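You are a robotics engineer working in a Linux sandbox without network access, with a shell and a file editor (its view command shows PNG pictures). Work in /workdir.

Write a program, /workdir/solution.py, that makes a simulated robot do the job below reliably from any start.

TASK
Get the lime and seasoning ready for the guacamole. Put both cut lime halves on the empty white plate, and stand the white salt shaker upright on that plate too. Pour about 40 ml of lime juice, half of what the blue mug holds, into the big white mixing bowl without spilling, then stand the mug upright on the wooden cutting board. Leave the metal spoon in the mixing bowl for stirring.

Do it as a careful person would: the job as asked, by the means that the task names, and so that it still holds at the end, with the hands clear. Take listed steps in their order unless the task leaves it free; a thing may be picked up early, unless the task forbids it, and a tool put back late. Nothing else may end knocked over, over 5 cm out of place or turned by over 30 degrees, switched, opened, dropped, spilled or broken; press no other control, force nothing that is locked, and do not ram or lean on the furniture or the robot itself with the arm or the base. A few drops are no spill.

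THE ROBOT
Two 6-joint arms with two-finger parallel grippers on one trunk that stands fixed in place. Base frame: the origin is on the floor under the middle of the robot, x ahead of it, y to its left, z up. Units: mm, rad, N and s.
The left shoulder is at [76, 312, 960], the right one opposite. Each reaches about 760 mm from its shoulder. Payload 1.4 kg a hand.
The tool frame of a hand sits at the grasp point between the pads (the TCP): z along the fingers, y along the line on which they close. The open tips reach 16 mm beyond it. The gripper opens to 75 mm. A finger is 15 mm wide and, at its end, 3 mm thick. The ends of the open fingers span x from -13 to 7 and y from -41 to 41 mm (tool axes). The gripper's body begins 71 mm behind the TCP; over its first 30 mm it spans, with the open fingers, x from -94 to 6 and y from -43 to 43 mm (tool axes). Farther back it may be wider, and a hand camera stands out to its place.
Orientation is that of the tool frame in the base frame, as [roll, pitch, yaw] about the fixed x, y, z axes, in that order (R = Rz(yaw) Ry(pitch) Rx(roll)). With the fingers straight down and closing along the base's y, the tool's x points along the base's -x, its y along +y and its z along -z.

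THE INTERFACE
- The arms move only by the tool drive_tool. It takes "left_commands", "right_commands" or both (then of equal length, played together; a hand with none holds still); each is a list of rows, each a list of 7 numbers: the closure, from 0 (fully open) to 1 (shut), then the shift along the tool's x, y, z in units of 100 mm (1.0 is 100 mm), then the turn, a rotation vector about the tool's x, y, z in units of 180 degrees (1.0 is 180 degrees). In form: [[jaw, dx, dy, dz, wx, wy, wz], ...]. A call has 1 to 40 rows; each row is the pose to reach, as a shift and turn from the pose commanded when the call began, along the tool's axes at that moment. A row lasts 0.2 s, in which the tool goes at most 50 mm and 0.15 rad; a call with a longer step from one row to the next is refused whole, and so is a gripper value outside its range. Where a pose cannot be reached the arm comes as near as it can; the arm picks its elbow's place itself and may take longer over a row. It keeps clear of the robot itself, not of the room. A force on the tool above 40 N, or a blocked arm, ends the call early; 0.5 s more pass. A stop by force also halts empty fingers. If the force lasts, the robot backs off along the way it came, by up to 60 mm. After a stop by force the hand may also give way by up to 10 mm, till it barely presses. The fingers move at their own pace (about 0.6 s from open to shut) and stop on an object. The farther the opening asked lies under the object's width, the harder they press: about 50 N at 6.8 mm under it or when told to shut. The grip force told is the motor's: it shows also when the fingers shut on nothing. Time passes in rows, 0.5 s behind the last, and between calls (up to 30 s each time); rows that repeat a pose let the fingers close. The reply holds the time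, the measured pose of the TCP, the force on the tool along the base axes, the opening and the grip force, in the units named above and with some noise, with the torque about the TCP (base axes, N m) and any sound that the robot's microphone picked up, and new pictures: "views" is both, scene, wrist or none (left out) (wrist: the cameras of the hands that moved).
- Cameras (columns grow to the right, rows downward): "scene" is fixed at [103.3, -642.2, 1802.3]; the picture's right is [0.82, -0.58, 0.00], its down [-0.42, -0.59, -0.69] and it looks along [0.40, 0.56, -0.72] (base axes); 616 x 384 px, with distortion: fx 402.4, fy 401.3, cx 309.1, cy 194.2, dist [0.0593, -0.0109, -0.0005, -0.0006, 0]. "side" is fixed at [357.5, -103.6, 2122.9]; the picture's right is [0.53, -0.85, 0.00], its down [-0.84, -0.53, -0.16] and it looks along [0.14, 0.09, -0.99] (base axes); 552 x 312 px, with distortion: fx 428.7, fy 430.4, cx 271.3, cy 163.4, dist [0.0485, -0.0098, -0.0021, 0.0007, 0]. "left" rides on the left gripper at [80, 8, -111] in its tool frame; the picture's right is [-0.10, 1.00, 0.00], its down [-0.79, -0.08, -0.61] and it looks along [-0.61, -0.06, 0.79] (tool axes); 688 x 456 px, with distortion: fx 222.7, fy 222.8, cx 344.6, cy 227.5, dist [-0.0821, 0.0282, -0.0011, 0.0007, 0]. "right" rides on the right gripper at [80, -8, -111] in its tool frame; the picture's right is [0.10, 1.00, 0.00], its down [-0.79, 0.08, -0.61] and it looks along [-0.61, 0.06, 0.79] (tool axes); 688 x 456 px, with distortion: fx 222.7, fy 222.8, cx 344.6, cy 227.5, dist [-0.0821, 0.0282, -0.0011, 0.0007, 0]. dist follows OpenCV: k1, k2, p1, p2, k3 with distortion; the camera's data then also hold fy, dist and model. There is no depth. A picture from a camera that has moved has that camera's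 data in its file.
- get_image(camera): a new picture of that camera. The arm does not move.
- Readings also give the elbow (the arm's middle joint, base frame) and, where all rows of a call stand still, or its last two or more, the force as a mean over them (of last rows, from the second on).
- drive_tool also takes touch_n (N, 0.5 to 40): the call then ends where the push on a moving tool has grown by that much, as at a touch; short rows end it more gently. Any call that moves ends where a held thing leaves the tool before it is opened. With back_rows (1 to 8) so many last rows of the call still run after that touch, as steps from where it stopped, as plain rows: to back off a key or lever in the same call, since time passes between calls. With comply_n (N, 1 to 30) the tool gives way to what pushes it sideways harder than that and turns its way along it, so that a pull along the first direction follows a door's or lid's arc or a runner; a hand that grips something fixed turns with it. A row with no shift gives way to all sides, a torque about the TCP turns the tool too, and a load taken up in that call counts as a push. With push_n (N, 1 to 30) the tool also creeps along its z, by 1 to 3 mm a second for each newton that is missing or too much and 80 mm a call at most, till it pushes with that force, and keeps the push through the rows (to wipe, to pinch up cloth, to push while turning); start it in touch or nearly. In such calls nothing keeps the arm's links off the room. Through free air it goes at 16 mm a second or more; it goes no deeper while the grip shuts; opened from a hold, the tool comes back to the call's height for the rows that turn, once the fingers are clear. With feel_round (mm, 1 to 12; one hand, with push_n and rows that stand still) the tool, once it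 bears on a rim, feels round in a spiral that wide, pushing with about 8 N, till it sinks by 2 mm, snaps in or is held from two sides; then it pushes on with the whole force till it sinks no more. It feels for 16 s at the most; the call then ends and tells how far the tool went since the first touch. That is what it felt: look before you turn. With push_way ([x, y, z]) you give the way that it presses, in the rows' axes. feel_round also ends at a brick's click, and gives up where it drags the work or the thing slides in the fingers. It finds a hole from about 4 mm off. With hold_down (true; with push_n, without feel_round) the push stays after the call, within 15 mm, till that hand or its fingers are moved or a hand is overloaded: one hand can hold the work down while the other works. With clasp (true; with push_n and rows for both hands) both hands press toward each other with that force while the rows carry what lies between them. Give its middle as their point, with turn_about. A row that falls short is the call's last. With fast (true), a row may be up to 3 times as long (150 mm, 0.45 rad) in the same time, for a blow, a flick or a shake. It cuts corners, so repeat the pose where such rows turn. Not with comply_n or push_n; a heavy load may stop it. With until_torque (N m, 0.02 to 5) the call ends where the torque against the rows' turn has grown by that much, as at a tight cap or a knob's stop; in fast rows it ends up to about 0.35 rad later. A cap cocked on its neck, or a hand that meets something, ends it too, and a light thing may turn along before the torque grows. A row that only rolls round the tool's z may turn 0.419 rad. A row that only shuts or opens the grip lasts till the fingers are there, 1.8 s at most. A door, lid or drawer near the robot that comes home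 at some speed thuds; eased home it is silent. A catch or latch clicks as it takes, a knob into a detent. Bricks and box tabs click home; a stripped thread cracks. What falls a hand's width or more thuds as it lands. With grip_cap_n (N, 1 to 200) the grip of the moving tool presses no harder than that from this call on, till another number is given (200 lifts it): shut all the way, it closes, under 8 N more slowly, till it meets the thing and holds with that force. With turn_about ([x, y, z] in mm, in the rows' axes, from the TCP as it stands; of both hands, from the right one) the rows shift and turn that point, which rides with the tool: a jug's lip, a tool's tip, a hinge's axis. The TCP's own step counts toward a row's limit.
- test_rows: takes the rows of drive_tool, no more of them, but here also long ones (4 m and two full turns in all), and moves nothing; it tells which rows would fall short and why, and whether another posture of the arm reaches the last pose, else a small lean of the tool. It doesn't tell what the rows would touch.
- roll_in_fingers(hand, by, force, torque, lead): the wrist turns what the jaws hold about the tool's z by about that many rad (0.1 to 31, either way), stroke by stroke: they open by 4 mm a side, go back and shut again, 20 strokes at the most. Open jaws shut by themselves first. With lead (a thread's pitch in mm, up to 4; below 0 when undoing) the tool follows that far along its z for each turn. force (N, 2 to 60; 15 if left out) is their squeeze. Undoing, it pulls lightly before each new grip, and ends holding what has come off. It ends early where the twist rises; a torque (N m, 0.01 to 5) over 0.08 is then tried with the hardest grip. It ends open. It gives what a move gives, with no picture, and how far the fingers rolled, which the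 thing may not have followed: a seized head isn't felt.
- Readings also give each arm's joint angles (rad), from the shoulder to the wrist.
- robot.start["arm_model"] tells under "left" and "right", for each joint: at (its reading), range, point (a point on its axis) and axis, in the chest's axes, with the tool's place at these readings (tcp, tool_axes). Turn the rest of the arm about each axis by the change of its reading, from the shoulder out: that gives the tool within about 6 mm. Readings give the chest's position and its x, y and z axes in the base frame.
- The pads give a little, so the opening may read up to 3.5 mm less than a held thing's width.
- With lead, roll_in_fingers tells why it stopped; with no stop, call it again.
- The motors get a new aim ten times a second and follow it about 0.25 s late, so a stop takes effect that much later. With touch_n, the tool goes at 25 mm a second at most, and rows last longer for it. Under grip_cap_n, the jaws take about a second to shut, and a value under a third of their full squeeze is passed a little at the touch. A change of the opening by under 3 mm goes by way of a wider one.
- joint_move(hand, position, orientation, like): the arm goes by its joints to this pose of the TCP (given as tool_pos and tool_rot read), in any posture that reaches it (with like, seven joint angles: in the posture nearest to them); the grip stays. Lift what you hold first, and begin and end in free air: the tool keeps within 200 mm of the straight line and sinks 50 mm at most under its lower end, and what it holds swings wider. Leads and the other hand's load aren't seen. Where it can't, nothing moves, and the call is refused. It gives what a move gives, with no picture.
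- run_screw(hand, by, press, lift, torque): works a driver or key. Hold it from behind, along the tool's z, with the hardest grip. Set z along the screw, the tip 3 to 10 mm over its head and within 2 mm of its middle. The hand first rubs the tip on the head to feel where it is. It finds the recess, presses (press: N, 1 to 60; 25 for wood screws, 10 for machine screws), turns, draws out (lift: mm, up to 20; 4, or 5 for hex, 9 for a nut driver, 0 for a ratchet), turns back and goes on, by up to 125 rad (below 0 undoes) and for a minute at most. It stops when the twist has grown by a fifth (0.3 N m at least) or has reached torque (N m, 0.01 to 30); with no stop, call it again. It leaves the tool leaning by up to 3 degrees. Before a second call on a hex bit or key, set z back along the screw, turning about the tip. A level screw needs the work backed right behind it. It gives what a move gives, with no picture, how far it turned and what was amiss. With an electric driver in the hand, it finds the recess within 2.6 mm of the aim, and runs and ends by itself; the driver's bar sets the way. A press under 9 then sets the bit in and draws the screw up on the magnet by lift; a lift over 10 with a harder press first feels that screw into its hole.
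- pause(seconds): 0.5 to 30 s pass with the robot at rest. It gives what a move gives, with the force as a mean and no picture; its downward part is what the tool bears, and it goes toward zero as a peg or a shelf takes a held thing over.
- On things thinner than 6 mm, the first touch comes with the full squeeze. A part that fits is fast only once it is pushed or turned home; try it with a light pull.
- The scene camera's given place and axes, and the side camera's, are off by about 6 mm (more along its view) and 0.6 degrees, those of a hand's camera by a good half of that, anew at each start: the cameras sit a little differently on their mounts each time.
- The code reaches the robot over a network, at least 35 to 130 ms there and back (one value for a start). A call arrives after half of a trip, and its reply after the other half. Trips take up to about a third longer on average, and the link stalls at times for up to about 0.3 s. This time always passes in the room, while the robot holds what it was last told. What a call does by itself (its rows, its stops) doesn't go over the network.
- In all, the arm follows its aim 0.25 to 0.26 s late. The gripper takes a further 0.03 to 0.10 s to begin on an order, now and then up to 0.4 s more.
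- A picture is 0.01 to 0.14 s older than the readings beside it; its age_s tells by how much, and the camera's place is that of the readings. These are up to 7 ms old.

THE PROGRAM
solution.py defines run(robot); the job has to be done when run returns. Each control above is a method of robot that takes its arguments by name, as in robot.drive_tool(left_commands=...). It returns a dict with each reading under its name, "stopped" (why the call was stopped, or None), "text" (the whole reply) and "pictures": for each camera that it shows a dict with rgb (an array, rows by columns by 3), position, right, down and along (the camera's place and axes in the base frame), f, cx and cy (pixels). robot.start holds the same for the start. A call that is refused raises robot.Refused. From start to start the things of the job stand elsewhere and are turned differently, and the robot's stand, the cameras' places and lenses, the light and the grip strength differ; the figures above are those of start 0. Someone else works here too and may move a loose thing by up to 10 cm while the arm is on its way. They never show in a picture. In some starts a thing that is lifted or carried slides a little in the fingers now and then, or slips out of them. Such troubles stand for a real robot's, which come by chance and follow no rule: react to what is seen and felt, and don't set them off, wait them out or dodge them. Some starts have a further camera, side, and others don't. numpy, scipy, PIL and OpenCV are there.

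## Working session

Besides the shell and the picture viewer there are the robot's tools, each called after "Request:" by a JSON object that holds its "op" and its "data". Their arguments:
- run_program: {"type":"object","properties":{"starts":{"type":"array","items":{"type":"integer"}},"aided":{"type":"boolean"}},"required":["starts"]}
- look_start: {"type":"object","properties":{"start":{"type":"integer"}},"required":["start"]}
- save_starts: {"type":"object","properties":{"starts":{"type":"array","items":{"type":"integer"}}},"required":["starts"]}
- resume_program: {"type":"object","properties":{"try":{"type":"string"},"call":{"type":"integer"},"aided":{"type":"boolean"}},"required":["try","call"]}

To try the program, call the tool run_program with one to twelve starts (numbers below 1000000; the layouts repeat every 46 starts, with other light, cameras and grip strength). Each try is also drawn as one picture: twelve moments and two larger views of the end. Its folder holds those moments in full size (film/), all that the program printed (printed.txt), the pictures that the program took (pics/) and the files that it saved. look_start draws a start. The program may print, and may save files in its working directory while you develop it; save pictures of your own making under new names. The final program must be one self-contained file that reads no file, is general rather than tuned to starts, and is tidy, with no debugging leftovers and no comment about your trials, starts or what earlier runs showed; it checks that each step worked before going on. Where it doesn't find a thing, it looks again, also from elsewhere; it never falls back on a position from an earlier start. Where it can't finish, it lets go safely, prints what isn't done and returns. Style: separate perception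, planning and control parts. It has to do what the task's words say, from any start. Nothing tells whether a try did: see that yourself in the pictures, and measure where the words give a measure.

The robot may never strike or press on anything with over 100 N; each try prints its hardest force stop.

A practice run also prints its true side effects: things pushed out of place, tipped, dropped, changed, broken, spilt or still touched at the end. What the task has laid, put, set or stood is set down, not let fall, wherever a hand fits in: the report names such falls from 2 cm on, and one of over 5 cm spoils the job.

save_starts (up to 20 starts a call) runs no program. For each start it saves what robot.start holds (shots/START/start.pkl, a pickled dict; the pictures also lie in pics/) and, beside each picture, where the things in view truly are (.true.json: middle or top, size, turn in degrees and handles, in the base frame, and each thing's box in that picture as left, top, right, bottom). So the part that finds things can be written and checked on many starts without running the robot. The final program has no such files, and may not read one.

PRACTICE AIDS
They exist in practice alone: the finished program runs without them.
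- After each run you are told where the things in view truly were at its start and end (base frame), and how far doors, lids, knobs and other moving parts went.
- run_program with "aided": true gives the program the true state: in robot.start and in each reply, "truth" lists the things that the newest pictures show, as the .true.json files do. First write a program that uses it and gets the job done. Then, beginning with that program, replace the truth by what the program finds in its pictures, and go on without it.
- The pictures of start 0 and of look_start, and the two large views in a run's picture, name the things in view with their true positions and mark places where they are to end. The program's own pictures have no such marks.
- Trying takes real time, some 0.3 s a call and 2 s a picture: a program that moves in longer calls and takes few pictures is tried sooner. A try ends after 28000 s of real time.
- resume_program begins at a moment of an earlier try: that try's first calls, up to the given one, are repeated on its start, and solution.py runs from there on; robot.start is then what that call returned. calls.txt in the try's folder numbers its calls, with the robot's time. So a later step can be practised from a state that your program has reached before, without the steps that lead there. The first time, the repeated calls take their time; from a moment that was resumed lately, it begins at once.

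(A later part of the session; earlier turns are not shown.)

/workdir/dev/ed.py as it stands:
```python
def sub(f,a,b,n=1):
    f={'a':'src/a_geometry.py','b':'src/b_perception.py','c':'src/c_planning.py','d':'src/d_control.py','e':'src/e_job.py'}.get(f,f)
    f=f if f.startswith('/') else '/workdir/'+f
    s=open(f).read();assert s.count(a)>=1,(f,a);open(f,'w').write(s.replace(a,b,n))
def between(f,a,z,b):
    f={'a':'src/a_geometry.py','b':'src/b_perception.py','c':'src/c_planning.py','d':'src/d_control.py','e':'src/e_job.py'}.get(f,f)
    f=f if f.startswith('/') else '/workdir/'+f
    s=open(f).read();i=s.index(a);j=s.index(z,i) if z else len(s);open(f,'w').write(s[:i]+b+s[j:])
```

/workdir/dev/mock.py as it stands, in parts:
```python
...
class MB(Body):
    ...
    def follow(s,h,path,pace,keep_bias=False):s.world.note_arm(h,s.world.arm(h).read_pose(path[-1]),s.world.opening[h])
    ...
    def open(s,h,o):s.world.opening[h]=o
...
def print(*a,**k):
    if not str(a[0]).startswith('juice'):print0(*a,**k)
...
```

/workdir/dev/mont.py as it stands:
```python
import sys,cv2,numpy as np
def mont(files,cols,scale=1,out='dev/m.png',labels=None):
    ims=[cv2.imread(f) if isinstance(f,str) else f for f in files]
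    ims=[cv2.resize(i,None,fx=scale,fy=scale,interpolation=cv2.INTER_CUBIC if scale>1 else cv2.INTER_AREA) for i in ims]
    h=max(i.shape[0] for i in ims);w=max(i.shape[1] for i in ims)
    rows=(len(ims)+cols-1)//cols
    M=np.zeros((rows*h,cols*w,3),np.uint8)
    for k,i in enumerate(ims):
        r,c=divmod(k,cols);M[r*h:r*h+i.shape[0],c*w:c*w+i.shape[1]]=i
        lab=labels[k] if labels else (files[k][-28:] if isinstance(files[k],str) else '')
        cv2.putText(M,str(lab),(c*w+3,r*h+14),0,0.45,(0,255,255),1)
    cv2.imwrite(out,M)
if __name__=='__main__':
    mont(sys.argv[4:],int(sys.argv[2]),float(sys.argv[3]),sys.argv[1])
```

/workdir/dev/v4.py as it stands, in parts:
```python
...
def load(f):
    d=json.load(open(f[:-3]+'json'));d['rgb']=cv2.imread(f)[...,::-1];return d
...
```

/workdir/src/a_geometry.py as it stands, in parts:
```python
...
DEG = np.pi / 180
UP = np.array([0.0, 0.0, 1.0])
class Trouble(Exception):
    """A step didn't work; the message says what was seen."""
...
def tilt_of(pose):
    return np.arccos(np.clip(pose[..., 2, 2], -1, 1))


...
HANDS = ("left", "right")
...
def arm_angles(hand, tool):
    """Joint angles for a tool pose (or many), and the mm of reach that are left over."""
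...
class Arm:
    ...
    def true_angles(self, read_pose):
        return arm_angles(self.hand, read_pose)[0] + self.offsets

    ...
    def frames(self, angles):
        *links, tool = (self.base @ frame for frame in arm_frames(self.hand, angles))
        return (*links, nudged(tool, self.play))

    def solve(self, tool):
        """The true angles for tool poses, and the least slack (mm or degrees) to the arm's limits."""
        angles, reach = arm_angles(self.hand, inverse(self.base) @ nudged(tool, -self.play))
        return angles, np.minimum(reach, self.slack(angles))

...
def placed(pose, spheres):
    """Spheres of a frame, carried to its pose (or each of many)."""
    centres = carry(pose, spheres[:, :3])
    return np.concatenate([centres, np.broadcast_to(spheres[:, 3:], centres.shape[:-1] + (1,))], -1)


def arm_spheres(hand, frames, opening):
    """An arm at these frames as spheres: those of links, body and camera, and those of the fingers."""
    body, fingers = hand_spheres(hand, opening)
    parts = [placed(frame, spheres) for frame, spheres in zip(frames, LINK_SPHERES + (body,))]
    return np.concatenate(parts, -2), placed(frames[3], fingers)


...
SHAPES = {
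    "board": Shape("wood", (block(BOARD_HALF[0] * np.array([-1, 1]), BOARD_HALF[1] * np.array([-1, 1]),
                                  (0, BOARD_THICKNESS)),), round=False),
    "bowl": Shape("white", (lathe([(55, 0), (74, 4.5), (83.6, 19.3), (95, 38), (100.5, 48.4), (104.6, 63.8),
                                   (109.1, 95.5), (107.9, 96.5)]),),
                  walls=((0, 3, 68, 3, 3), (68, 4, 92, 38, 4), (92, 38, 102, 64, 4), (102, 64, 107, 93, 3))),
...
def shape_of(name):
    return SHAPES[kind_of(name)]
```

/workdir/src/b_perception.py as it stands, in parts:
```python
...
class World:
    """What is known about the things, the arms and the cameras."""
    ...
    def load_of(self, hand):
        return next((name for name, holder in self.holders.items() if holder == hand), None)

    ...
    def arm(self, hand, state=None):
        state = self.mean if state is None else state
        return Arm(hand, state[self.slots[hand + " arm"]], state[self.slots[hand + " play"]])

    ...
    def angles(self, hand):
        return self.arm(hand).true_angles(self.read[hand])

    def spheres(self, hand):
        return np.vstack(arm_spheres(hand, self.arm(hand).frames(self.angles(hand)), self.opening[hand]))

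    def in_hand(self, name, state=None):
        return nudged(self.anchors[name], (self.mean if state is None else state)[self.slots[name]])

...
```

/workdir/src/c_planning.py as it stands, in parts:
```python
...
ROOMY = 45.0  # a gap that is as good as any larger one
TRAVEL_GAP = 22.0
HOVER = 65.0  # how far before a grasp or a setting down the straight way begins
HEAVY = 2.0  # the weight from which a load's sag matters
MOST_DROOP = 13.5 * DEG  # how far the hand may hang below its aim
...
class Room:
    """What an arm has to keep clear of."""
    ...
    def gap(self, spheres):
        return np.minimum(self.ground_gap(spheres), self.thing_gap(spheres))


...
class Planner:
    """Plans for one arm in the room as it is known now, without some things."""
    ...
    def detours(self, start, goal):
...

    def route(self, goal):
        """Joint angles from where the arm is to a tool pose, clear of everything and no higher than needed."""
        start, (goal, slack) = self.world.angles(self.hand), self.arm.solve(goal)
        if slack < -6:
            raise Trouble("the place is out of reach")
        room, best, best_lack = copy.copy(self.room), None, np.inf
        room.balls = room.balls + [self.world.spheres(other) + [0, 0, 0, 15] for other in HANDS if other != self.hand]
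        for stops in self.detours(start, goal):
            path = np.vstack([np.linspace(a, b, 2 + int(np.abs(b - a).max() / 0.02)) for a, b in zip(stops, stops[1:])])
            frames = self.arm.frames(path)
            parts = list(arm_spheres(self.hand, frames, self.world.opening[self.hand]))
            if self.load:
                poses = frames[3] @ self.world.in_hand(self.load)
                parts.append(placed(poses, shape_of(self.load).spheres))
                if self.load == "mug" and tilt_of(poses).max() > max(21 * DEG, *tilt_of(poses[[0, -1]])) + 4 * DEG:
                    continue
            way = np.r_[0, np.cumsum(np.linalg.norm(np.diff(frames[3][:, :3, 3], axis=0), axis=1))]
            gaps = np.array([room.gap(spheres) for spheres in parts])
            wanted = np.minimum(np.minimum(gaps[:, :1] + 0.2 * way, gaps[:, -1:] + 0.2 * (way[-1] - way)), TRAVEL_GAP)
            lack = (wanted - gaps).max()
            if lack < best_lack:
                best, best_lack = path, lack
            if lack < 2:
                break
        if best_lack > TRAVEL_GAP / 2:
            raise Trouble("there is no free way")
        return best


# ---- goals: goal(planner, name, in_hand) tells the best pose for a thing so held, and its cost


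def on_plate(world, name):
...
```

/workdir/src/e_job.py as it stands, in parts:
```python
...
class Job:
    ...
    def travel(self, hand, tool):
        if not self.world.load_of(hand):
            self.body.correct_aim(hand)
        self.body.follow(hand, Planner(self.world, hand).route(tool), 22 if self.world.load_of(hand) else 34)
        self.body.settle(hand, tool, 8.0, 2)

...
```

```bash
cd /workdir; export OMP_NUM_THREADS=1; cat dev/lib.py | head -30; cat src/a*.py | sed -n 1,356p
```

```text
import glob,pickle,json,time,sys
for f in sorted(glob.glob('/workdir/src/*.py')):exec(compile(open(f).read(),f,'exec'))
sys.path.insert(0,'/workdir/dev')
from mont import mont
np.set_printoptions(precision=1,suppress=True,linewidth=200)
def start(s): return pickle.load(open(f'/workdir/shots/{s}/start.pkl','rb'))
def rpose(r,h):
    p=shift(r[h+'_tool_pos']);p[:3,:3]=Rotation.from_euler('xyz',r[h+'_tool_rot']).as_matrix();return p
def true_things(L):
    K={'cutting board':'board','mixing bowl':'bowl','side plate':'plate','salt shaker':'salt','mug':'mug','lime half':'lime','spoon':'spoon'};T={}
    L=sorted({(t['name'],tuple(t['centre'])):t for t in L if 'centre' in t and t['name'] in K}.items())
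    for _,t in L:
        k=K[t['name']];yaw=float(t['yaw'])*DEG;p=np.r_[np.array(t['centre'][:2],float),t['foot_top_z'][0]]
        if k=='lime':k=LIMES[LIMES[0] in T]
        if k=='mug':p=p-19*level(yaw)
        if k=='spoon':p=p+63*level(yaw)
        if k=='board':yaw=1*DEG
        T[k]=shift(p)@spin(2,yaw if k in('mug','spoon','board') else 0)
    if 'board' not in T and 'bowl' in T:T['board']=shift(T['bowl'][:3,3]+[-86,-30,-20])@spin(2,DEG)
    return T
def truth(s): return true_things([t for f in glob.glob(f'/workdir/shots/{s}/pics/*.true.json') for t in json.load(open(f))['things']])
def draw(w,v,k=2):
    im=cv2.resize(np.uint8(np.clip(v.rgb[...,::-1],0,255)),None,fx=k,fy=k,interpolation=cv2.INTER_CUBIC)
    w.prepare(v);z=np.zeros((6,len(w.mean)))
    for m in w.thing_marks(v,{n:z for n in list(w.anchors)+['camera']}):
        px,st=v.trace(m.points,m.normals);sc=np.linalg.norm(st,axis=1);miss,step=v.find_edges(m.colour,px,unit(st),np.clip(2*sc,3,7))
        for a,o,s,c in zip(px,miss,step,sc):cv2.circle(im,tuple(((a+.5)*k).astype(int)),1,(255,0,255) if s<.1 else (0,255,0) if abs(o)<max(1.5,1.8*c) else (0,0,255),-1)
    return im
"""Lime halves and salt onto the plate, half the mug's juice and the spoon into the bowl.

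Parts: geometry, perception, planning, control, the job. Units are mm, rad and N.
Poses are 4 x 4 matrices in the base frame. A thing's frame sits in the middle of its foot.
"""
import contextlib
import copy
import itertools
import re
from dataclasses import dataclass
from functools import partial

import cv2
import numpy as np
from scipy.spatial import ConvexHull
from scipy.spatial.distance import cdist
from scipy.spatial.transform import Rotation

# ======================================================================================
# GEOMETRY: poses, the arms' kinematics and the shapes of the hand and of the things
# ======================================================================================

DEG = np.pi / 180
UP = np.array([0.0, 0.0, 1.0])


class Trouble(Exception):
    """A step didn't work; the message says what was seen."""


def unit(v):
    v = np.asarray(v, float)
    return v / np.maximum(np.linalg.norm(v, axis=-1, keepdims=True), 1e-12)


def wrap(angle):
    return (angle + np.pi) % (2 * np.pi) - np.pi


def bearing(v):
    return np.arctan2(v[..., 1], v[..., 0])


def level(angle):
    """The level unit vector with this bearing."""
    angle = np.asarray(angle, float)
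    return np.stack([np.cos(angle), np.sin(angle), 0 * angle], -1)


def shift(v):
    v = np.asarray(v, float)
    pose = np.tile(np.eye(4), v.shape[:-1] + (1, 1))
    pose[..., :3, 3] = v
    return pose


def spin(axis, angle):
    """The turn about axis 0, 1 or 2 by an angle, or by each of many."""
    angle = np.asarray(angle, float)
    i, j = (axis + 1) % 3, (axis + 2) % 3
    pose = np.tile(np.eye(4), angle.shape + (1, 1))
    pose[..., i, i] = pose[..., j, j] = np.cos(angle)
    pose[..., j, i] = np.sin(angle)
    pose[..., i, j] = -np.sin(angle)
    return pose


def nudged(pose, twist):
    """The pose shifted by twist[:3] and turned about its own origin by twist[3:]."""
    out = pose.copy()
    out[..., :3, :3] = cv2.Rodrigues(np.array(twist[3:], float))[0] @ pose[..., :3, :3]
    out[..., :3, 3] += twist[:3]
    return out


def twist_between(a, b):
    """The twist that nudges pose a into pose b."""
    turn = Rotation.from_matrix(b[:3, :3] @ a[:3, :3].T).as_rotvec()
    return np.r_[b[:3, 3] - a[:3, 3], turn]


def mismatch(a, b):
    """How far apart two poses are, in mm; a turn counts by the way of a point that is 150 mm off."""
    return np.linalg.norm(twist_between(a, b) * np.repeat([1, 150], 3))


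def inverse(pose):
    return np.linalg.inv(pose)


def carry(pose, points):
    """Points of a frame, in the frame that its pose (or each of many) is given in."""
    return np.asarray(points, float) @ np.swapaxes(pose[..., :3, :3], -1, -2) + pose[..., None, :3, 3]


def tilt_of(pose):
    return np.arccos(np.clip(pose[..., 2, 2], -1, 1))


def hand_pose(place, heading, pitch, lean=0.0):
    """Fingers pitched from straight down toward the heading, then leant about it."""
    down = np.diag([-1.0, 1.0, -1.0, 1.0])
    return shift(place) @ spin(2, heading) @ spin(0, lean) @ spin(1, -np.asarray(pitch)) @ down


# ---- the arms ------------------------------------------------------------------------

HANDS = ("left", "right")
MIRROR = {"left": -1.0, "right": 1.0}
ARM_BASE = {"left": np.array([60.0, 300.0, 960.0]), "right": np.array([60.0, -300.0, 960.0])}
SHOULDER, UPPER_ARM, WRIST = 20.0, 264.0, 74.0
FOREARM = np.array([245.0, 0.0, 60.0])
FLANGE_TO_TOOL = np.array([[0, 0, 1, 166.3], [0, 1, 0, 0], [-1, 0, 0, -44.0], [0, 0, 0, 1]])
JOINT_LOW = np.array([-2.583, -1.536, 0.035, -1.536, 0.035, -2.059])
JOINT_HIGH = np.array([3.019, 2.059, 3.054, 1.536, 3.107, 2.059])
STIFFNESS = np.array([80, 80, 80, 10, 10, 10]) * 1e3
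FULL_OPENING = 75.0


def arm_frames(hand, q):
    """Frames of upper arm, forearm, wrist and tool at the joint angles q[..., 6]."""
    q, side = np.asarray(q, float), MIRROR[hand]
    upper = shift(ARM_BASE[hand]) @ spin(2, side * q[..., 0]) @ shift([SHOULDER, 0, 0]) @ spin(1, q[..., 1])
    fore = upper @ shift([0, 0, UPPER_ARM]) @ spin(1, q[..., 2] - np.pi / 2)
    wrist = fore @ shift(FOREARM) @ spin(1, q[..., 3])
    flange = wrist @ shift([WRIST, 0, 0]) @ spin(2, side * (np.pi / 2 - q[..., 4])) @ spin(0, side * q[..., 5])
    return upper, fore, wrist, flange @ FLANGE_TO_TOOL


def arm_angles(hand, tool):
    """Joint angles for a tool pose (or many), and the mm of reach that are left over."""
    side = MIRROR[hand]
    flange = tool @ inverse(FLANGE_TO_TOOL)
    centre, along, top = flange[..., :3, 3] - ARM_BASE[hand], flange[..., :3, 0], flange[..., :3, 2]
    heading = bearing(centre)
    ahead, across = level(heading), level(heading + np.pi / 2)
    rise = np.arctan2(along[..., 2], np.sum(along * ahead, -1))
    out = np.sum(centre * ahead, -1) - SHOULDER - WRIST * np.cos(rise)
    high = centre[..., 2] - WRIST * np.sin(rise)
    span, fore, crook = np.hypot(out, high), np.linalg.norm(FOREARM), np.arctan2(FOREARM[2], FOREARM[0])
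    bend = np.arccos(np.clip((span**2 - UPPER_ARM**2 - fore**2) / (2 * UPPER_ARM * fore), -1, 1))
    lift = np.arctan2(high, out) + np.arctan2(fore * np.sin(bend), UPPER_ARM + fore * np.cos(bend))
    axis = UP * np.cos(rise)[..., None] - ahead * np.sin(rise)[..., None]
    swing = np.arcsin(np.clip(np.sum(along * across, -1), -1, 1))
    roll = np.arctan2(np.sum(top * np.cross(along, axis), -1), np.sum(top * axis, -1))
    q = [side * heading, np.pi / 2 - lift, bend + crook, lift - bend - crook - rise,
         np.pi / 2 - side * swing, side * roll]
    return np.stack(q, -1), UPPER_ARM + fore - span


def arm_give(hand, q, centre):
    """How far the joints give way for each newton of weight at this point of the tool frame."""
    heights = carry(arm_frames(hand, q[..., None, :] + 1e-4 * np.eye(7, 6))[3], [centre])[..., 0, 2]
    return (heights[..., :6] - heights[..., 6:]) / 1e-4 / STIFFNESS


class Arm:
    """An arm as it truly stands: with its joints' offsets, its base's error and some play."""

    def __init__(self, hand, errors, play):
        self.hand, self.offsets, self.play = hand, errors[:6], play
        self.base = nudged(shift(ARM_BASE[hand]), errors[6:]) @ shift(-ARM_BASE[hand])

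    def true_angles(self, read_pose):
        return arm_angles(self.hand, read_pose)[0] + self.offsets

    def true_pose(self, read_pose):
        return self.frames(self.true_angles(read_pose))[3]

    def read_pose(self, angles):
        """The pose that the robot would read at true angles, kept within the joints' ranges."""
        return arm_frames(self.hand, np.clip(angles - self.offsets, JOINT_LOW + 0.01, JOINT_HIGH - 0.01))[3]

    def frames(self, angles):
        *links, tool = (self.base @ frame for frame in arm_frames(self.hand, angles))
        return (*links, nudged(tool, self.play))

    def solve(self, tool):
        """The true angles for tool poses, and the least slack (mm or degrees) to the arm's limits."""
        angles, reach = arm_angles(self.hand, inverse(self.base) @ nudged(tool, -self.play))
        return angles, np.minimum(reach, self.slack(angles))

    def slack(self, angles):
        low, high = JOINT_LOW + np.maximum(self.offsets, 0), JOINT_HIGH + np.minimum(self.offsets, 0)
        return np.minimum(angles - low, high - angles).min(-1) / DEG


def beads(start, end, radius, gap=None):
    """Spheres (x, y, z, radius) along a line."""
    count = int(np.ceil(np.linalg.norm(np.subtract(end, start)) / (gap or radius))) + 1
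    return np.c_[np.linspace(start, end, count), np.full(count, radius)]


def ring(radius, height, bead, count):
    return np.c_[radius * level(np.arange(count) * 2 * np.pi / count) + height * UP, np.full(count, bead)]


LINK_SPHERES = (
    beads((0, 0, 40), (0, 0, UPPER_ARM), 45.0, 56),
    beads((0, 0, 50), FOREARM, 42.0, 50),
    np.array([[40, 0, 0, 42], [WRIST, 0, 0, 38], [WRIST, 0, 50, 38], [35, 0, 50, 36.0]]),
)


def hand_spheres(hand, opening):
    """The hand as spheres in the tool frame: those of body and camera, and those of the fingers."""
    y = -8 * MIRROR[hand]
    body = [beads((-44, 0, -166), (-44, 0, -110), 33.0), beads((72, y, -125), (-15, 0, -145), 6.0, 14),
            np.array([[87.0, y, -120.0, 17.0]])]
    body += [beads((x, -32, -84), (x, 32, -84), 18.0, 22) for x in (-8, -44, -80)]
    fingers = [beads((4.3, 1.6, 14.4), (-2.5, 1.6, 14.4), 1.7, 4), beads((3.5, 2.5, 7), (2, 4.3, -13), 3.2, 7),
               beads((-9, 2.5, 5), (-32, 6, -30), 4.5, 11), beads((-1, 8, -27), (-5, 14, -58), 9.0, 16),
               beads((-45, 9, -48), (-80, 11, -66), 11.0, 20)]
    fingers = np.vstack(fingers) + [0, opening / 2, 0, 0]
    return np.vstack(body), np.vstack([fingers, fingers * [1, -1, 1, 1]])


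def placed(pose, spheres):
    """Spheres of a frame, carried to its pose (or each of many)."""
    centres = carry(pose, spheres[:, :3])
    return np.concatenate([centres, np.broadcast_to(spheres[:, 3:], centres.shape[:-1] + (1,))], -1)


def arm_spheres(hand, frames, opening):
    """An arm at these frames as spheres: those of links, body and camera, and those of the fingers."""
    body, fingers = hand_spheres(hand, opening)
    parts = [placed(frame, spheres) for frame, spheres in zip(frames, LINK_SPHERES + (body,))]
    return np.concatenate(parts, -2), placed(frames[3], fingers)


class Solid:
    """A convex body that tells its outline as seen from an eye."""

    def __init__(self, points):
        hull = ConvexHull(points)
        face, k = np.nonzero(hull.neighbors > np.arange(len(hull.neighbors))[:, None])
        self.planes = hull.equations
        self.edge_faces = np.c_[face, hull.neighbors[face, k]]
        self.edges = hull.points[np.c_[hull.simplices[face, (k + 1) % 3], hull.simplices[face, (k + 2) % 3]]]
        self.middle = hull.points[hull.vertices].mean(0)
        self.corners = hull.points[hull.vertices]

    def outline(self, eye, gap):
        """Outline points in their order, gap rad apart as seen, and their outward normals."""
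        front = self.planes[:, :3] @ eye + self.planes[:, 3] > 0
        edges = self.edges[front[self.edge_faces[:, 0]] != front[self.edge_faces[:, 1]]]
        if not len(edges):
            return np.zeros((0, 3)), np.zeros((0, 3))
        cuts = np.ceil(np.linalg.norm(edges[:, 1] - edges[:, 0], axis=1) / 2).astype(int)
        edge = np.repeat(np.arange(len(edges)), cuts)
        step = (edges[edge, 1] - edges[edge, 0]) / cuts[edge, None]
        points = edges[edge, 0] + step * (np.arange(len(edge)) - (np.cumsum(cuts) - cuts)[edge] + 0.5)[:, None]
        rays = points - eye
        normals = np.cross(rays, step)
        seen_length = np.linalg.norm(normals, axis=1) / np.sum(rays**2, 1)
        normals = unit(normals * np.sign(np.sum((points - self.middle) * normals, 1))[:, None])
        sight = unit(self.middle - eye)
        across = unit(np.cross(sight, [0.3, 0.5, 0.8]))
        order = np.argsort(np.arctan2(rays @ across, rays @ np.cross(sight, across)))
        way = np.cumsum(seen_length[order])
        keep = order[np.unique(np.searchsorted(way, np.arange(min(gap, way[-1]) / 2, way[-1], gap)))]
        return points[keep], normals[keep]


def lathe(profile):
    return Solid(np.vstack([ring(radius, height, 0, 40)[:, :3] for radius, height in profile]))


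def block(*spans):
    return Solid(np.array(list(itertools.product(*spans)), float))


FINGER = np.array([(6, 0, 16), (6, 3, 16), (-4, 0, 16), (-4, 3, 16), (-50, 0, -48), (-50, 20, -48),
                   (6, 0, -71), (6, 28, -57), (-90, 0, -71), (-90, 22, -71)], float)
FINGER_SOLIDS = {side: Solid(FINGER * [1, side, 1]) for side in (-1, 1)}
PALM_SOLIDS = (block((-94, 8), (-50, 50), (-101, -63)), block((-78, -10), (-32, 32), (-200, -101)))
FINGER_EDGES = (((6, 3.1, 16), (6, 8.6, -13)), ((6, 8.6, -13), (6, 25, -52)), ((-3.6, 0, 16), (-36.6, 0, -30)))

# ---- the things ----------------------------------------------------------------------

COUNTER_TOP, BOARD_THICKNESS, PLATE_FLOOR = 915.0, 20.0, 6.0
BOARD_TOP = COUNTER_TOP + BOARD_THICKNESS
BOARD_HALF = np.array([188.5, 257.5])
MUG_HEIGHT, MUG_WALL, MUG_FLOOR, MUG_FOOT = 95.0, 37.0, 5.0, 35.0
BOWL_HEIGHT, BOWL_RADIUS, BOWL_FLOOR = 96.0, 109.0, 6.0


@dataclass
class Shape:
    colour: str  # the colour map in which it stands out
    solids: tuple  # its convex parts, for outlines; the first one is the easiest to find
    walls: tuple = ()  # (r0, z0, r1, z1, half thickness), turned about its z, for clearance
    knobs: np.ndarray = None  # spheres for the parts that aren't round
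    spheres: np.ndarray = None  # all of it as spheres, for carrying
    round: bool = True  # whether it looks the same from all sides
    weight: float = 0.0
    centre: tuple = (0, 0, 0)  # of its weight


def slab(side_view, half_width):
    """A flat part, given by (x, z) points, that is as wide as given at each of them."""
    halves = np.broadcast_to(half_width, len(side_view))
    return Solid(np.array([(x, s * w, z) for (x, z), w in zip(side_view, halves) for s in (-1, 1)], float))


HANDLE_LINE = [(42, 78), (52, 82), (63, 78), (70, 68), (72.5, 55), (70, 43), (62, 31), (52, 22), (42, 18)]
HANDLE_RIDGE = [(34, 80), (44, 84), (53, 86), (64, 82), (72, 73), (77, 58), (75, 44), (67, 30), (55, 19), (34, 12)]
MUG_HANDLE = np.array([(x, 0, z, 6.5) for x, z in HANDLE_LINE])
MUG_EAR = slab(HANDLE_LINE + HANDLE_RIDGE, [7] * len(HANDLE_LINE) + [2] * len(HANDLE_RIDGE))
SPOON_END = -157.0
SPOON_HEAD = Solid(np.vstack([ring(1, 0, 0, 24)[:, :3] * [rx, ry, 0] + z * UP
                              for rx, ry, z in ((8, 5, 0), (22, 14, 5), (31, 19.5, 12))]))
SPOON_STEM = slab([(SPOON_END, 0.5), (SPOON_END, 3), (-145, 1.5), (-145, 4), (-120, 4), (-120, 6.5),
                   (-45, 14), (-45, 17)], [2.5, 2.5, 5.5, 5.5, 5.7, 5.7, 2.7, 2.7])
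SPOON_SPHERES = np.vstack([beads((-154, 0, 3), (-45, 0, 15), 3.0, 8), [(-35, 0, 13, 3), (0, 0, 8, 8)],
                           beads((-18, 9, 10), (20, 9, 10), 6.0, 10), beads((-18, -9, 10), (20, -9, 10), 6.0, 10),
                           [(25, 0, 10, 5)]])
SHAPES = {
    "board": Shape("wood", (block(BOARD_HALF[0] * np.array([-1, 1]), BOARD_HALF[1] * np.array([-1, 1]),
                                  (0, BOARD_THICKNESS)),), round=False),
    "bowl": Shape("white", (lathe([(55, 0), (74, 4.5), (83.6, 19.3), (95, 38), (100.5, 48.4), (104.6, 63.8),
                                   (109.1, 95.5), (107.9, 96.5)]),),
                  walls=((0, 3, 68, 3, 3), (68, 4, 92, 38, 4), (92, 38, 102, 64, 4), (102, 64, 107, 93, 3))),
    "plate": Shape("white", (lathe([(52.5, 0), (99.2, 19.5), (97.4, 21.1)]),),
                   walls=((62, 4.5, 98, 18, 3),)),
    "mug": Shape("blue", (lathe([(34.6, 0), (37.5, 3.3), (39.2, 93.9), (38, 95.8)]), MUG_EAR),
                 walls=((0, 3, 35, 3, 3), (35.5, 3, 37, 93, 2.2)), knobs=MUG_HANDLE, round=False,
                 spheres=np.vstack([ring(32, 6, 6, 16), ring(27, 35, 12, 10), ring(27, 62, 12, 10),
                                    ring(34, 90, 5, 18), MUG_HANDLE]), weight=3.5, centre=(2, 0, 40)),
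    "salt": Shape("white", (lathe([(16, 0), (19.9, 2.1), (20.2, 84.3), (15.2, 90), (10, 90.4)]),),
                  walls=((0, 20, 0, 71, 20), (16, 4, 16, 86, 4)),
                  spheres=np.vstack([beads((0, 0, 20), (0, 0, 71), 20.0), ring(16, 4, 4, 8)]),
                  weight=1.2, centre=(0, 0, 45)),
    "lime": Shape("green", (lathe([(7.4, 0), (15.9, 5.6), (21.3, 12.1), (23.5, 22.2), (24.5, 27.6)]),),
                  walls=((0, 14, 10, 14, 13), (0, 24, 22, 24, 3.5)),
                  spheres=np.vstack([[(0, 0, 14, 14)], ring(18, 20, 7, 10)]), weight=0.3, centre=(0, 0, 17)),
    "spoon": Shape("metal", (SPOON_HEAD, SPOON_STEM), knobs=SPOON_SPHERES, spheres=SPOON_SPHERES, round=False,
                   weight=0.3, centre=(-50, 0, 10)),
}
FOOTPRINT = {"bowl": 75.0, "mug": 39.0, "salt": 20.0, "lime": 24.0, "spoon": 15.0}
LIMES = ("first lime", "second lime")
THINGS = ("board", "bowl", "mug", "plate", *LIMES, "salt", "spoon")


def within_mug(points):
    """Whether points, given in the mug's frame, are in its hollow."""
    height = points[..., 2]
    return (np.hypot(points[..., 0], points[..., 1]) < 34 + height / 63) & (height > MUG_FLOOR) & (height < MUG_HEIGHT)


def kind_of(name):
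    return name.split()[-1]


def shape_of(name):
    return SHAPES[kind_of(name)]
```

```bash
cd /workdir; export OMP_NUM_THREADS=1; cat > dev/t1.py <<'E'
exec(open('/workdir/dev/lib.py').read())
def joints(d):
    f=open(d+'/joints.pkl','rb');L=[]
    try:
        while 1:L.append(pickle.load(f))
    except EOFError:return L
def world(f):
    w=World();d,n,raw=pickle.load(open(f,'rb'));w.__dict__.update(d);return w
if __name__=='__main__':
    d='runs/029_start308';J={j[0]:j for j in joints(d)};w=world(d+'/w043.pkl')
    h='right';arm=w.arm(h);room=Room(w,h)
    for p in J[44][2]:
        q=arm.true_angles(p);fr=arm.frames(q);b,f=arm_spheres(h,fr,47.8);l=placed(fr[3]@w.in_hand('first lime'),SHAPES['lime'].spheres)
        print(fr[3][:3,3],np.round(q/DEG),[round(float(room.gap(s))) for s in (b,f,l)])
E
python dev/t1.py
```

```text
[ 655.1 -133.2 1029. ] [ 20.  57.  21.  51. 112.  17.] [21, 30, 33]
[ 655.7 -132.4 1051. ] [ 20.  52.  29.  45. 112.  17.] [24, 37, 41]
[ 653.6 -133.1 1073.1] [ 20.  47.  36.  39. 112.  17.] [27, 45, 45]
[ 657.3 -148.6 1078.6] [ 19.  45.  39.  37. 111.  16.] [28, 45, 45]
[ 662.9 -169.7 1078.3] [ 16.  45.  40.  36. 110.  16.] [28, 39, 35]
[ 667.7 -191.  1078. ] [ 14.  44.  40.  35. 109.  15.] [28, 38, 29]
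[ 671.7 -212.5 1077.7] [ 12.  44.  41.  35. 108.  14.] [28, 40, 28]
[ 674.9 -234.1 1077.4] [ 10.  44.  42.  34. 108.  14.] [28, 42, 29]
[ 677.4 -255.8 1077.2] [  8.  43.  43.  33. 107.  13.] [28, 43, 37]
[ 679.  -277.6 1076.9] [  5.  43.  43.  33. 106.  12.] [29, 45, 45]
[ 679.9 -299.4 1076.7] [  3.  43.  44.  32. 105.  12.] [29, 45, 45]
[ 680.  -321.2 1076.4] [  1.  42.  45.  31. 104.  11.] [29, 45, 45]
[ 679.3 -343.  1076.2] [ -1.  42.  46.  30. 103.  11.] [29, 45, 45]
[ 677.8 -364.8 1076. ] [ -3.  42.  46.  30. 102.  10.] [29, 45, 45]
[ 675.5 -386.5 1075.8] [ -5.  41.  47.  29. 101.   9.] [29, 45, 45]
[ 672.5 -408.1 1075.6] [ -8.  41.  48.  28. 101.   9.] [29, 45, 45]
[ 672.6 -420.  1065.6] [ -9.  43.  47.  29. 100.   8.] [29, 45, 45]
[ 673.6 -420.1 1043.6] [ -9.  46.  43.  33. 100.   9.] [27, 45, 45]
[ 673.1 -420.  1021.5] [ -9.  49.  39.  37. 100.   9.] [25, 45, 45]
[ 672.3 -419.8 1010.5] [ -9.  51.  38.  39. 100.   9.] [24, 45, 45]
[ 672.3 -419.8 1010.5] [ -9.  51.  38.  39. 100.   9.] [24, 45, 45]
```

```bash
cd /workdir; export OMP_NUM_THREADS=1; cat > dev/t2.py <<'E'
exec(open('/workdir/dev/t1.py').read().split("if __name__")[0])
d='runs/029_start308';J={j[0]:j for j in joints(d)};h='right'
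for c in (40,41,42,44):
    print(c,'read',J[c][3][:3,3],np.array(J[c][4])/DEG, arm_angles(h,J[c][3])[0]/DEG)
    if c in(41,42):
        for p in J[c][2]:q,r=arm_angles(h,p);print('    ',p[:3,3],q/DEG,round(r,1))
E
python dev/t2.py; grep -n -E '^ *(4[0-4])[ :.]' runs/029_start308/calls.txt | cut -c1-300; sed -n 40,46p runs/029_start308/calls.txt | cut -c1-200
```

```text
40 read [ 671.9 -137.   949.7] [ 19.   55.5   0.   41.4  35.8 109.4  14. ] [ 19.   55.6  41.2  35.9 109.4  14. ]
41 read [ 655.6 -135.8  991.1] [ 19.7  60.7   0.   20.   54.7 109.9  14.2] [ 19.7  60.4  20.7  54.4 110.   14.2]
     [ 671.8 -134.8  960.1] [ 19.2  55.   40.3  36.5 109.4  14. ] 13.8
     [ 669.8 -134.8  972.7] [ 19.3  54.7  38.3  38.6 109.8  14.2] 11.8
     [ 666.  -134.5  981.8] [ 19.5  55.6  34.   42.8 110.   14.4] 8.0
     [ 662.9 -134.1  994.3] [ 19.7  56.6  29.1  46.9 110.1  14.5] 4.6
     [ 660.  -133.8 1006.9] [ 19.8  58.8  21.7  52.1 110.2  14.6] 1.2
     [ 658.  -133.9 1013. ] [ 19.9  61.7  14.3  56.6 110.3  14.6] 0.0
     [ 658.  -133.9 1013. ] [ 19.9  61.7  14.3  56.6 110.3  14.6] 0.0
42 read [ 653.2 -137.6 1005.1] [ 19.6  59.1   0.   20.4  55.1 110.   14.8] [ 19.6  59.2  20.   55.3 110.   14.8]
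     [ 657.1 -134.2 1009.4] [ 19.9  61.1  16.   56.1 110.3  14.6] 0.1
     [ 655.4 -135.  1002. ] [ 19.9  61.   17.3  56.1 110.3  14.6] 0.2
     [ 653.7 -135.7  994.7] [ 19.9  61.3  17.8  56.4 110.3  14.7] 0.3
     [ 652.7 -136.4  991.7] [ 19.8  61.7  17.5  57.  110.2  14.7] 0.3
     [ 653.6 -136.8  999.2] [ 19.7  62.2  15.1  58.  110.2  14.8] 0.0
     [ 654.2 -137.1 1006.8] [ 19.7  61.1  16.1  57.2 110.2  14.9] 0.1
     [ 654.8 -137.1 1014.3] [ 19.7  60.4  16.1  56.8 110.1  14.9] 0.1
     [ 655.1 -137.1 1018.1] [ 19.6  60.2  15.8  56.8 110.1  14.9] 0.1
     [ 655.1 -137.1 1018.1] [ 19.6  60.2  15.8  56.8 110.1  14.9] 0.1
44 read [ 669.  -417.1 1005. ] [-8.9 50.4  0.  38.3 42.  99.   6.1] [-8.9 50.4 38.2 42.  99.   6.1]
40:40 73.8 s drive_tool
41:41 75.8 s drive_tool
42:42 78.1 s drive_tool
43:43 78.2 s get_image
44:44 83.9 s drive_tool
40 73.8 s drive_tool
41 75.8 s drive_tool
42 78.1 s drive_tool
43 78.2 s get_image
44 83.9 s drive_tool
45 83.9 s get_image
46 84.0 s get_image
```

```bash
cd /workdir/dev && python - <<'E'
from ed import *
sub('c','''TRAVEL_GAP = 22.0
''','''TRAVEL_GAP = 22.0
TRAIL = 18.0  # how far a travelling hand may hang below its way
''')
between('c','    def route(self, goal):','# ---- goals','''    def route(self, goal):
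        """Legs of joint angles from where the arm is to a tool pose, clear of everything and no higher than needed."""
        start, (goal, slack) = self.world.angles(self.hand), self.arm.solve(goal)
        if slack < -6:
            raise Trouble("the place is out of reach")
        room, best, best_lack = copy.copy(self.room), None, np.inf
        room.balls = room.balls + [self.world.spheres(other) + [0, 0, 0, 15] for other in HANDS if other != self.hand]
        for stops in self.detours(start, goal):
            legs = [np.linspace(a, b, 2 + int(np.abs(b - a).max() / 0.02)) for a, b in zip(stops, stops[1:])
                    if a is not b]
            frames = self.arm.frames(np.vstack(legs))
            parts = list(arm_spheres(self.hand, frames, self.world.opening[self.hand]))
            if self.load:
                poses = frames[3] @ self.world.in_hand(self.load)
                parts.append(placed(poses, shape_of(self.load).spheres))
                if self.load == "mug" and tilt_of(poses).max() > max(21 * DEG, *tilt_of(poses[[0, -1]])) + 4 * DEG:
                    continue
            way = np.r_[0, np.cumsum(np.linalg.norm(np.diff(frames[3][:, :3, 3], axis=0), axis=1))]
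            sink = np.minimum(0.3 * np.minimum(way, way[-1] - way), TRAIL)[:, None, None] * np.r_[UP, 0]
            gaps = np.array([room.gap(spheres - sink) for spheres in parts])
            wanted = np.minimum(np.minimum(gaps[:, :1] + 0.2 * way, gaps[:, -1:] + 0.2 * (way[-1] - way)), TRAVEL_GAP)
            lack = (wanted - gaps).max()
            if lack < best_lack:
                best, best_lack = legs, lack
            if lack < 2:
                break
        if best_lack > (TRAVEL_GAP + TRAIL) / 2:
            raise Trouble("there is no free way")
        return best


''')
sub('e','''        self.body.follow(hand, Planner(self.world, hand).route(tool), 22 if self.world.load_of(hand) else 34)
''','''        for leg in Planner(self.world, hand).route(tool):
            self.body.follow(hand, leg, 22 if self.world.load_of(hand) else 34)
''')
E
cd ..; grep -n -A3 "return best$" src/c*.py | head -20; cat dev/ed.py; grep -n "route(" src/*.py dev/*.py
```

```text
225:        return best
226-
227-
228-# ---- goals: goal(planner, name, in_hand) tells the best pose for a thing so held, and its cost
--
402:    return best
403-
404-
405-def stop_on_the_way(world, name, goal):
--
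461:    return best
def sub(f,a,b,n=1):
    f={'a':'src/a_geometry.py','b':'src/b_perception.py','c':'src/c_planning.py','d':'src/d_control.py','e':'src/e_job.py'}.get(f,f)
    f=f if f.startswith('/') else '/workdir/'+f
    s=open(f).read();assert s.count(a)>=1,(f,a);open(f,'w').write(s.replace(a,b,n))
def between(f,a,z,b):
    f={'a':'src/a_geometry.py','b':'src/b_perception.py','c':'src/c_planning.py','d':'src/d_control.py','e':'src/e_job.py'}.get(f,f)
    f=f if f.startswith('/') else '/workdir/'+f
    s=open(f).read();i=s.index(a);j=s.index(z,i) if z else len(s);open(f,'w').write(s[:i]+b+s[j:])
src/c_planning.py:197:    def route(self, goal):
src/e_job.py:108:        for leg in Planner(self.world, hand).route(tool):
```

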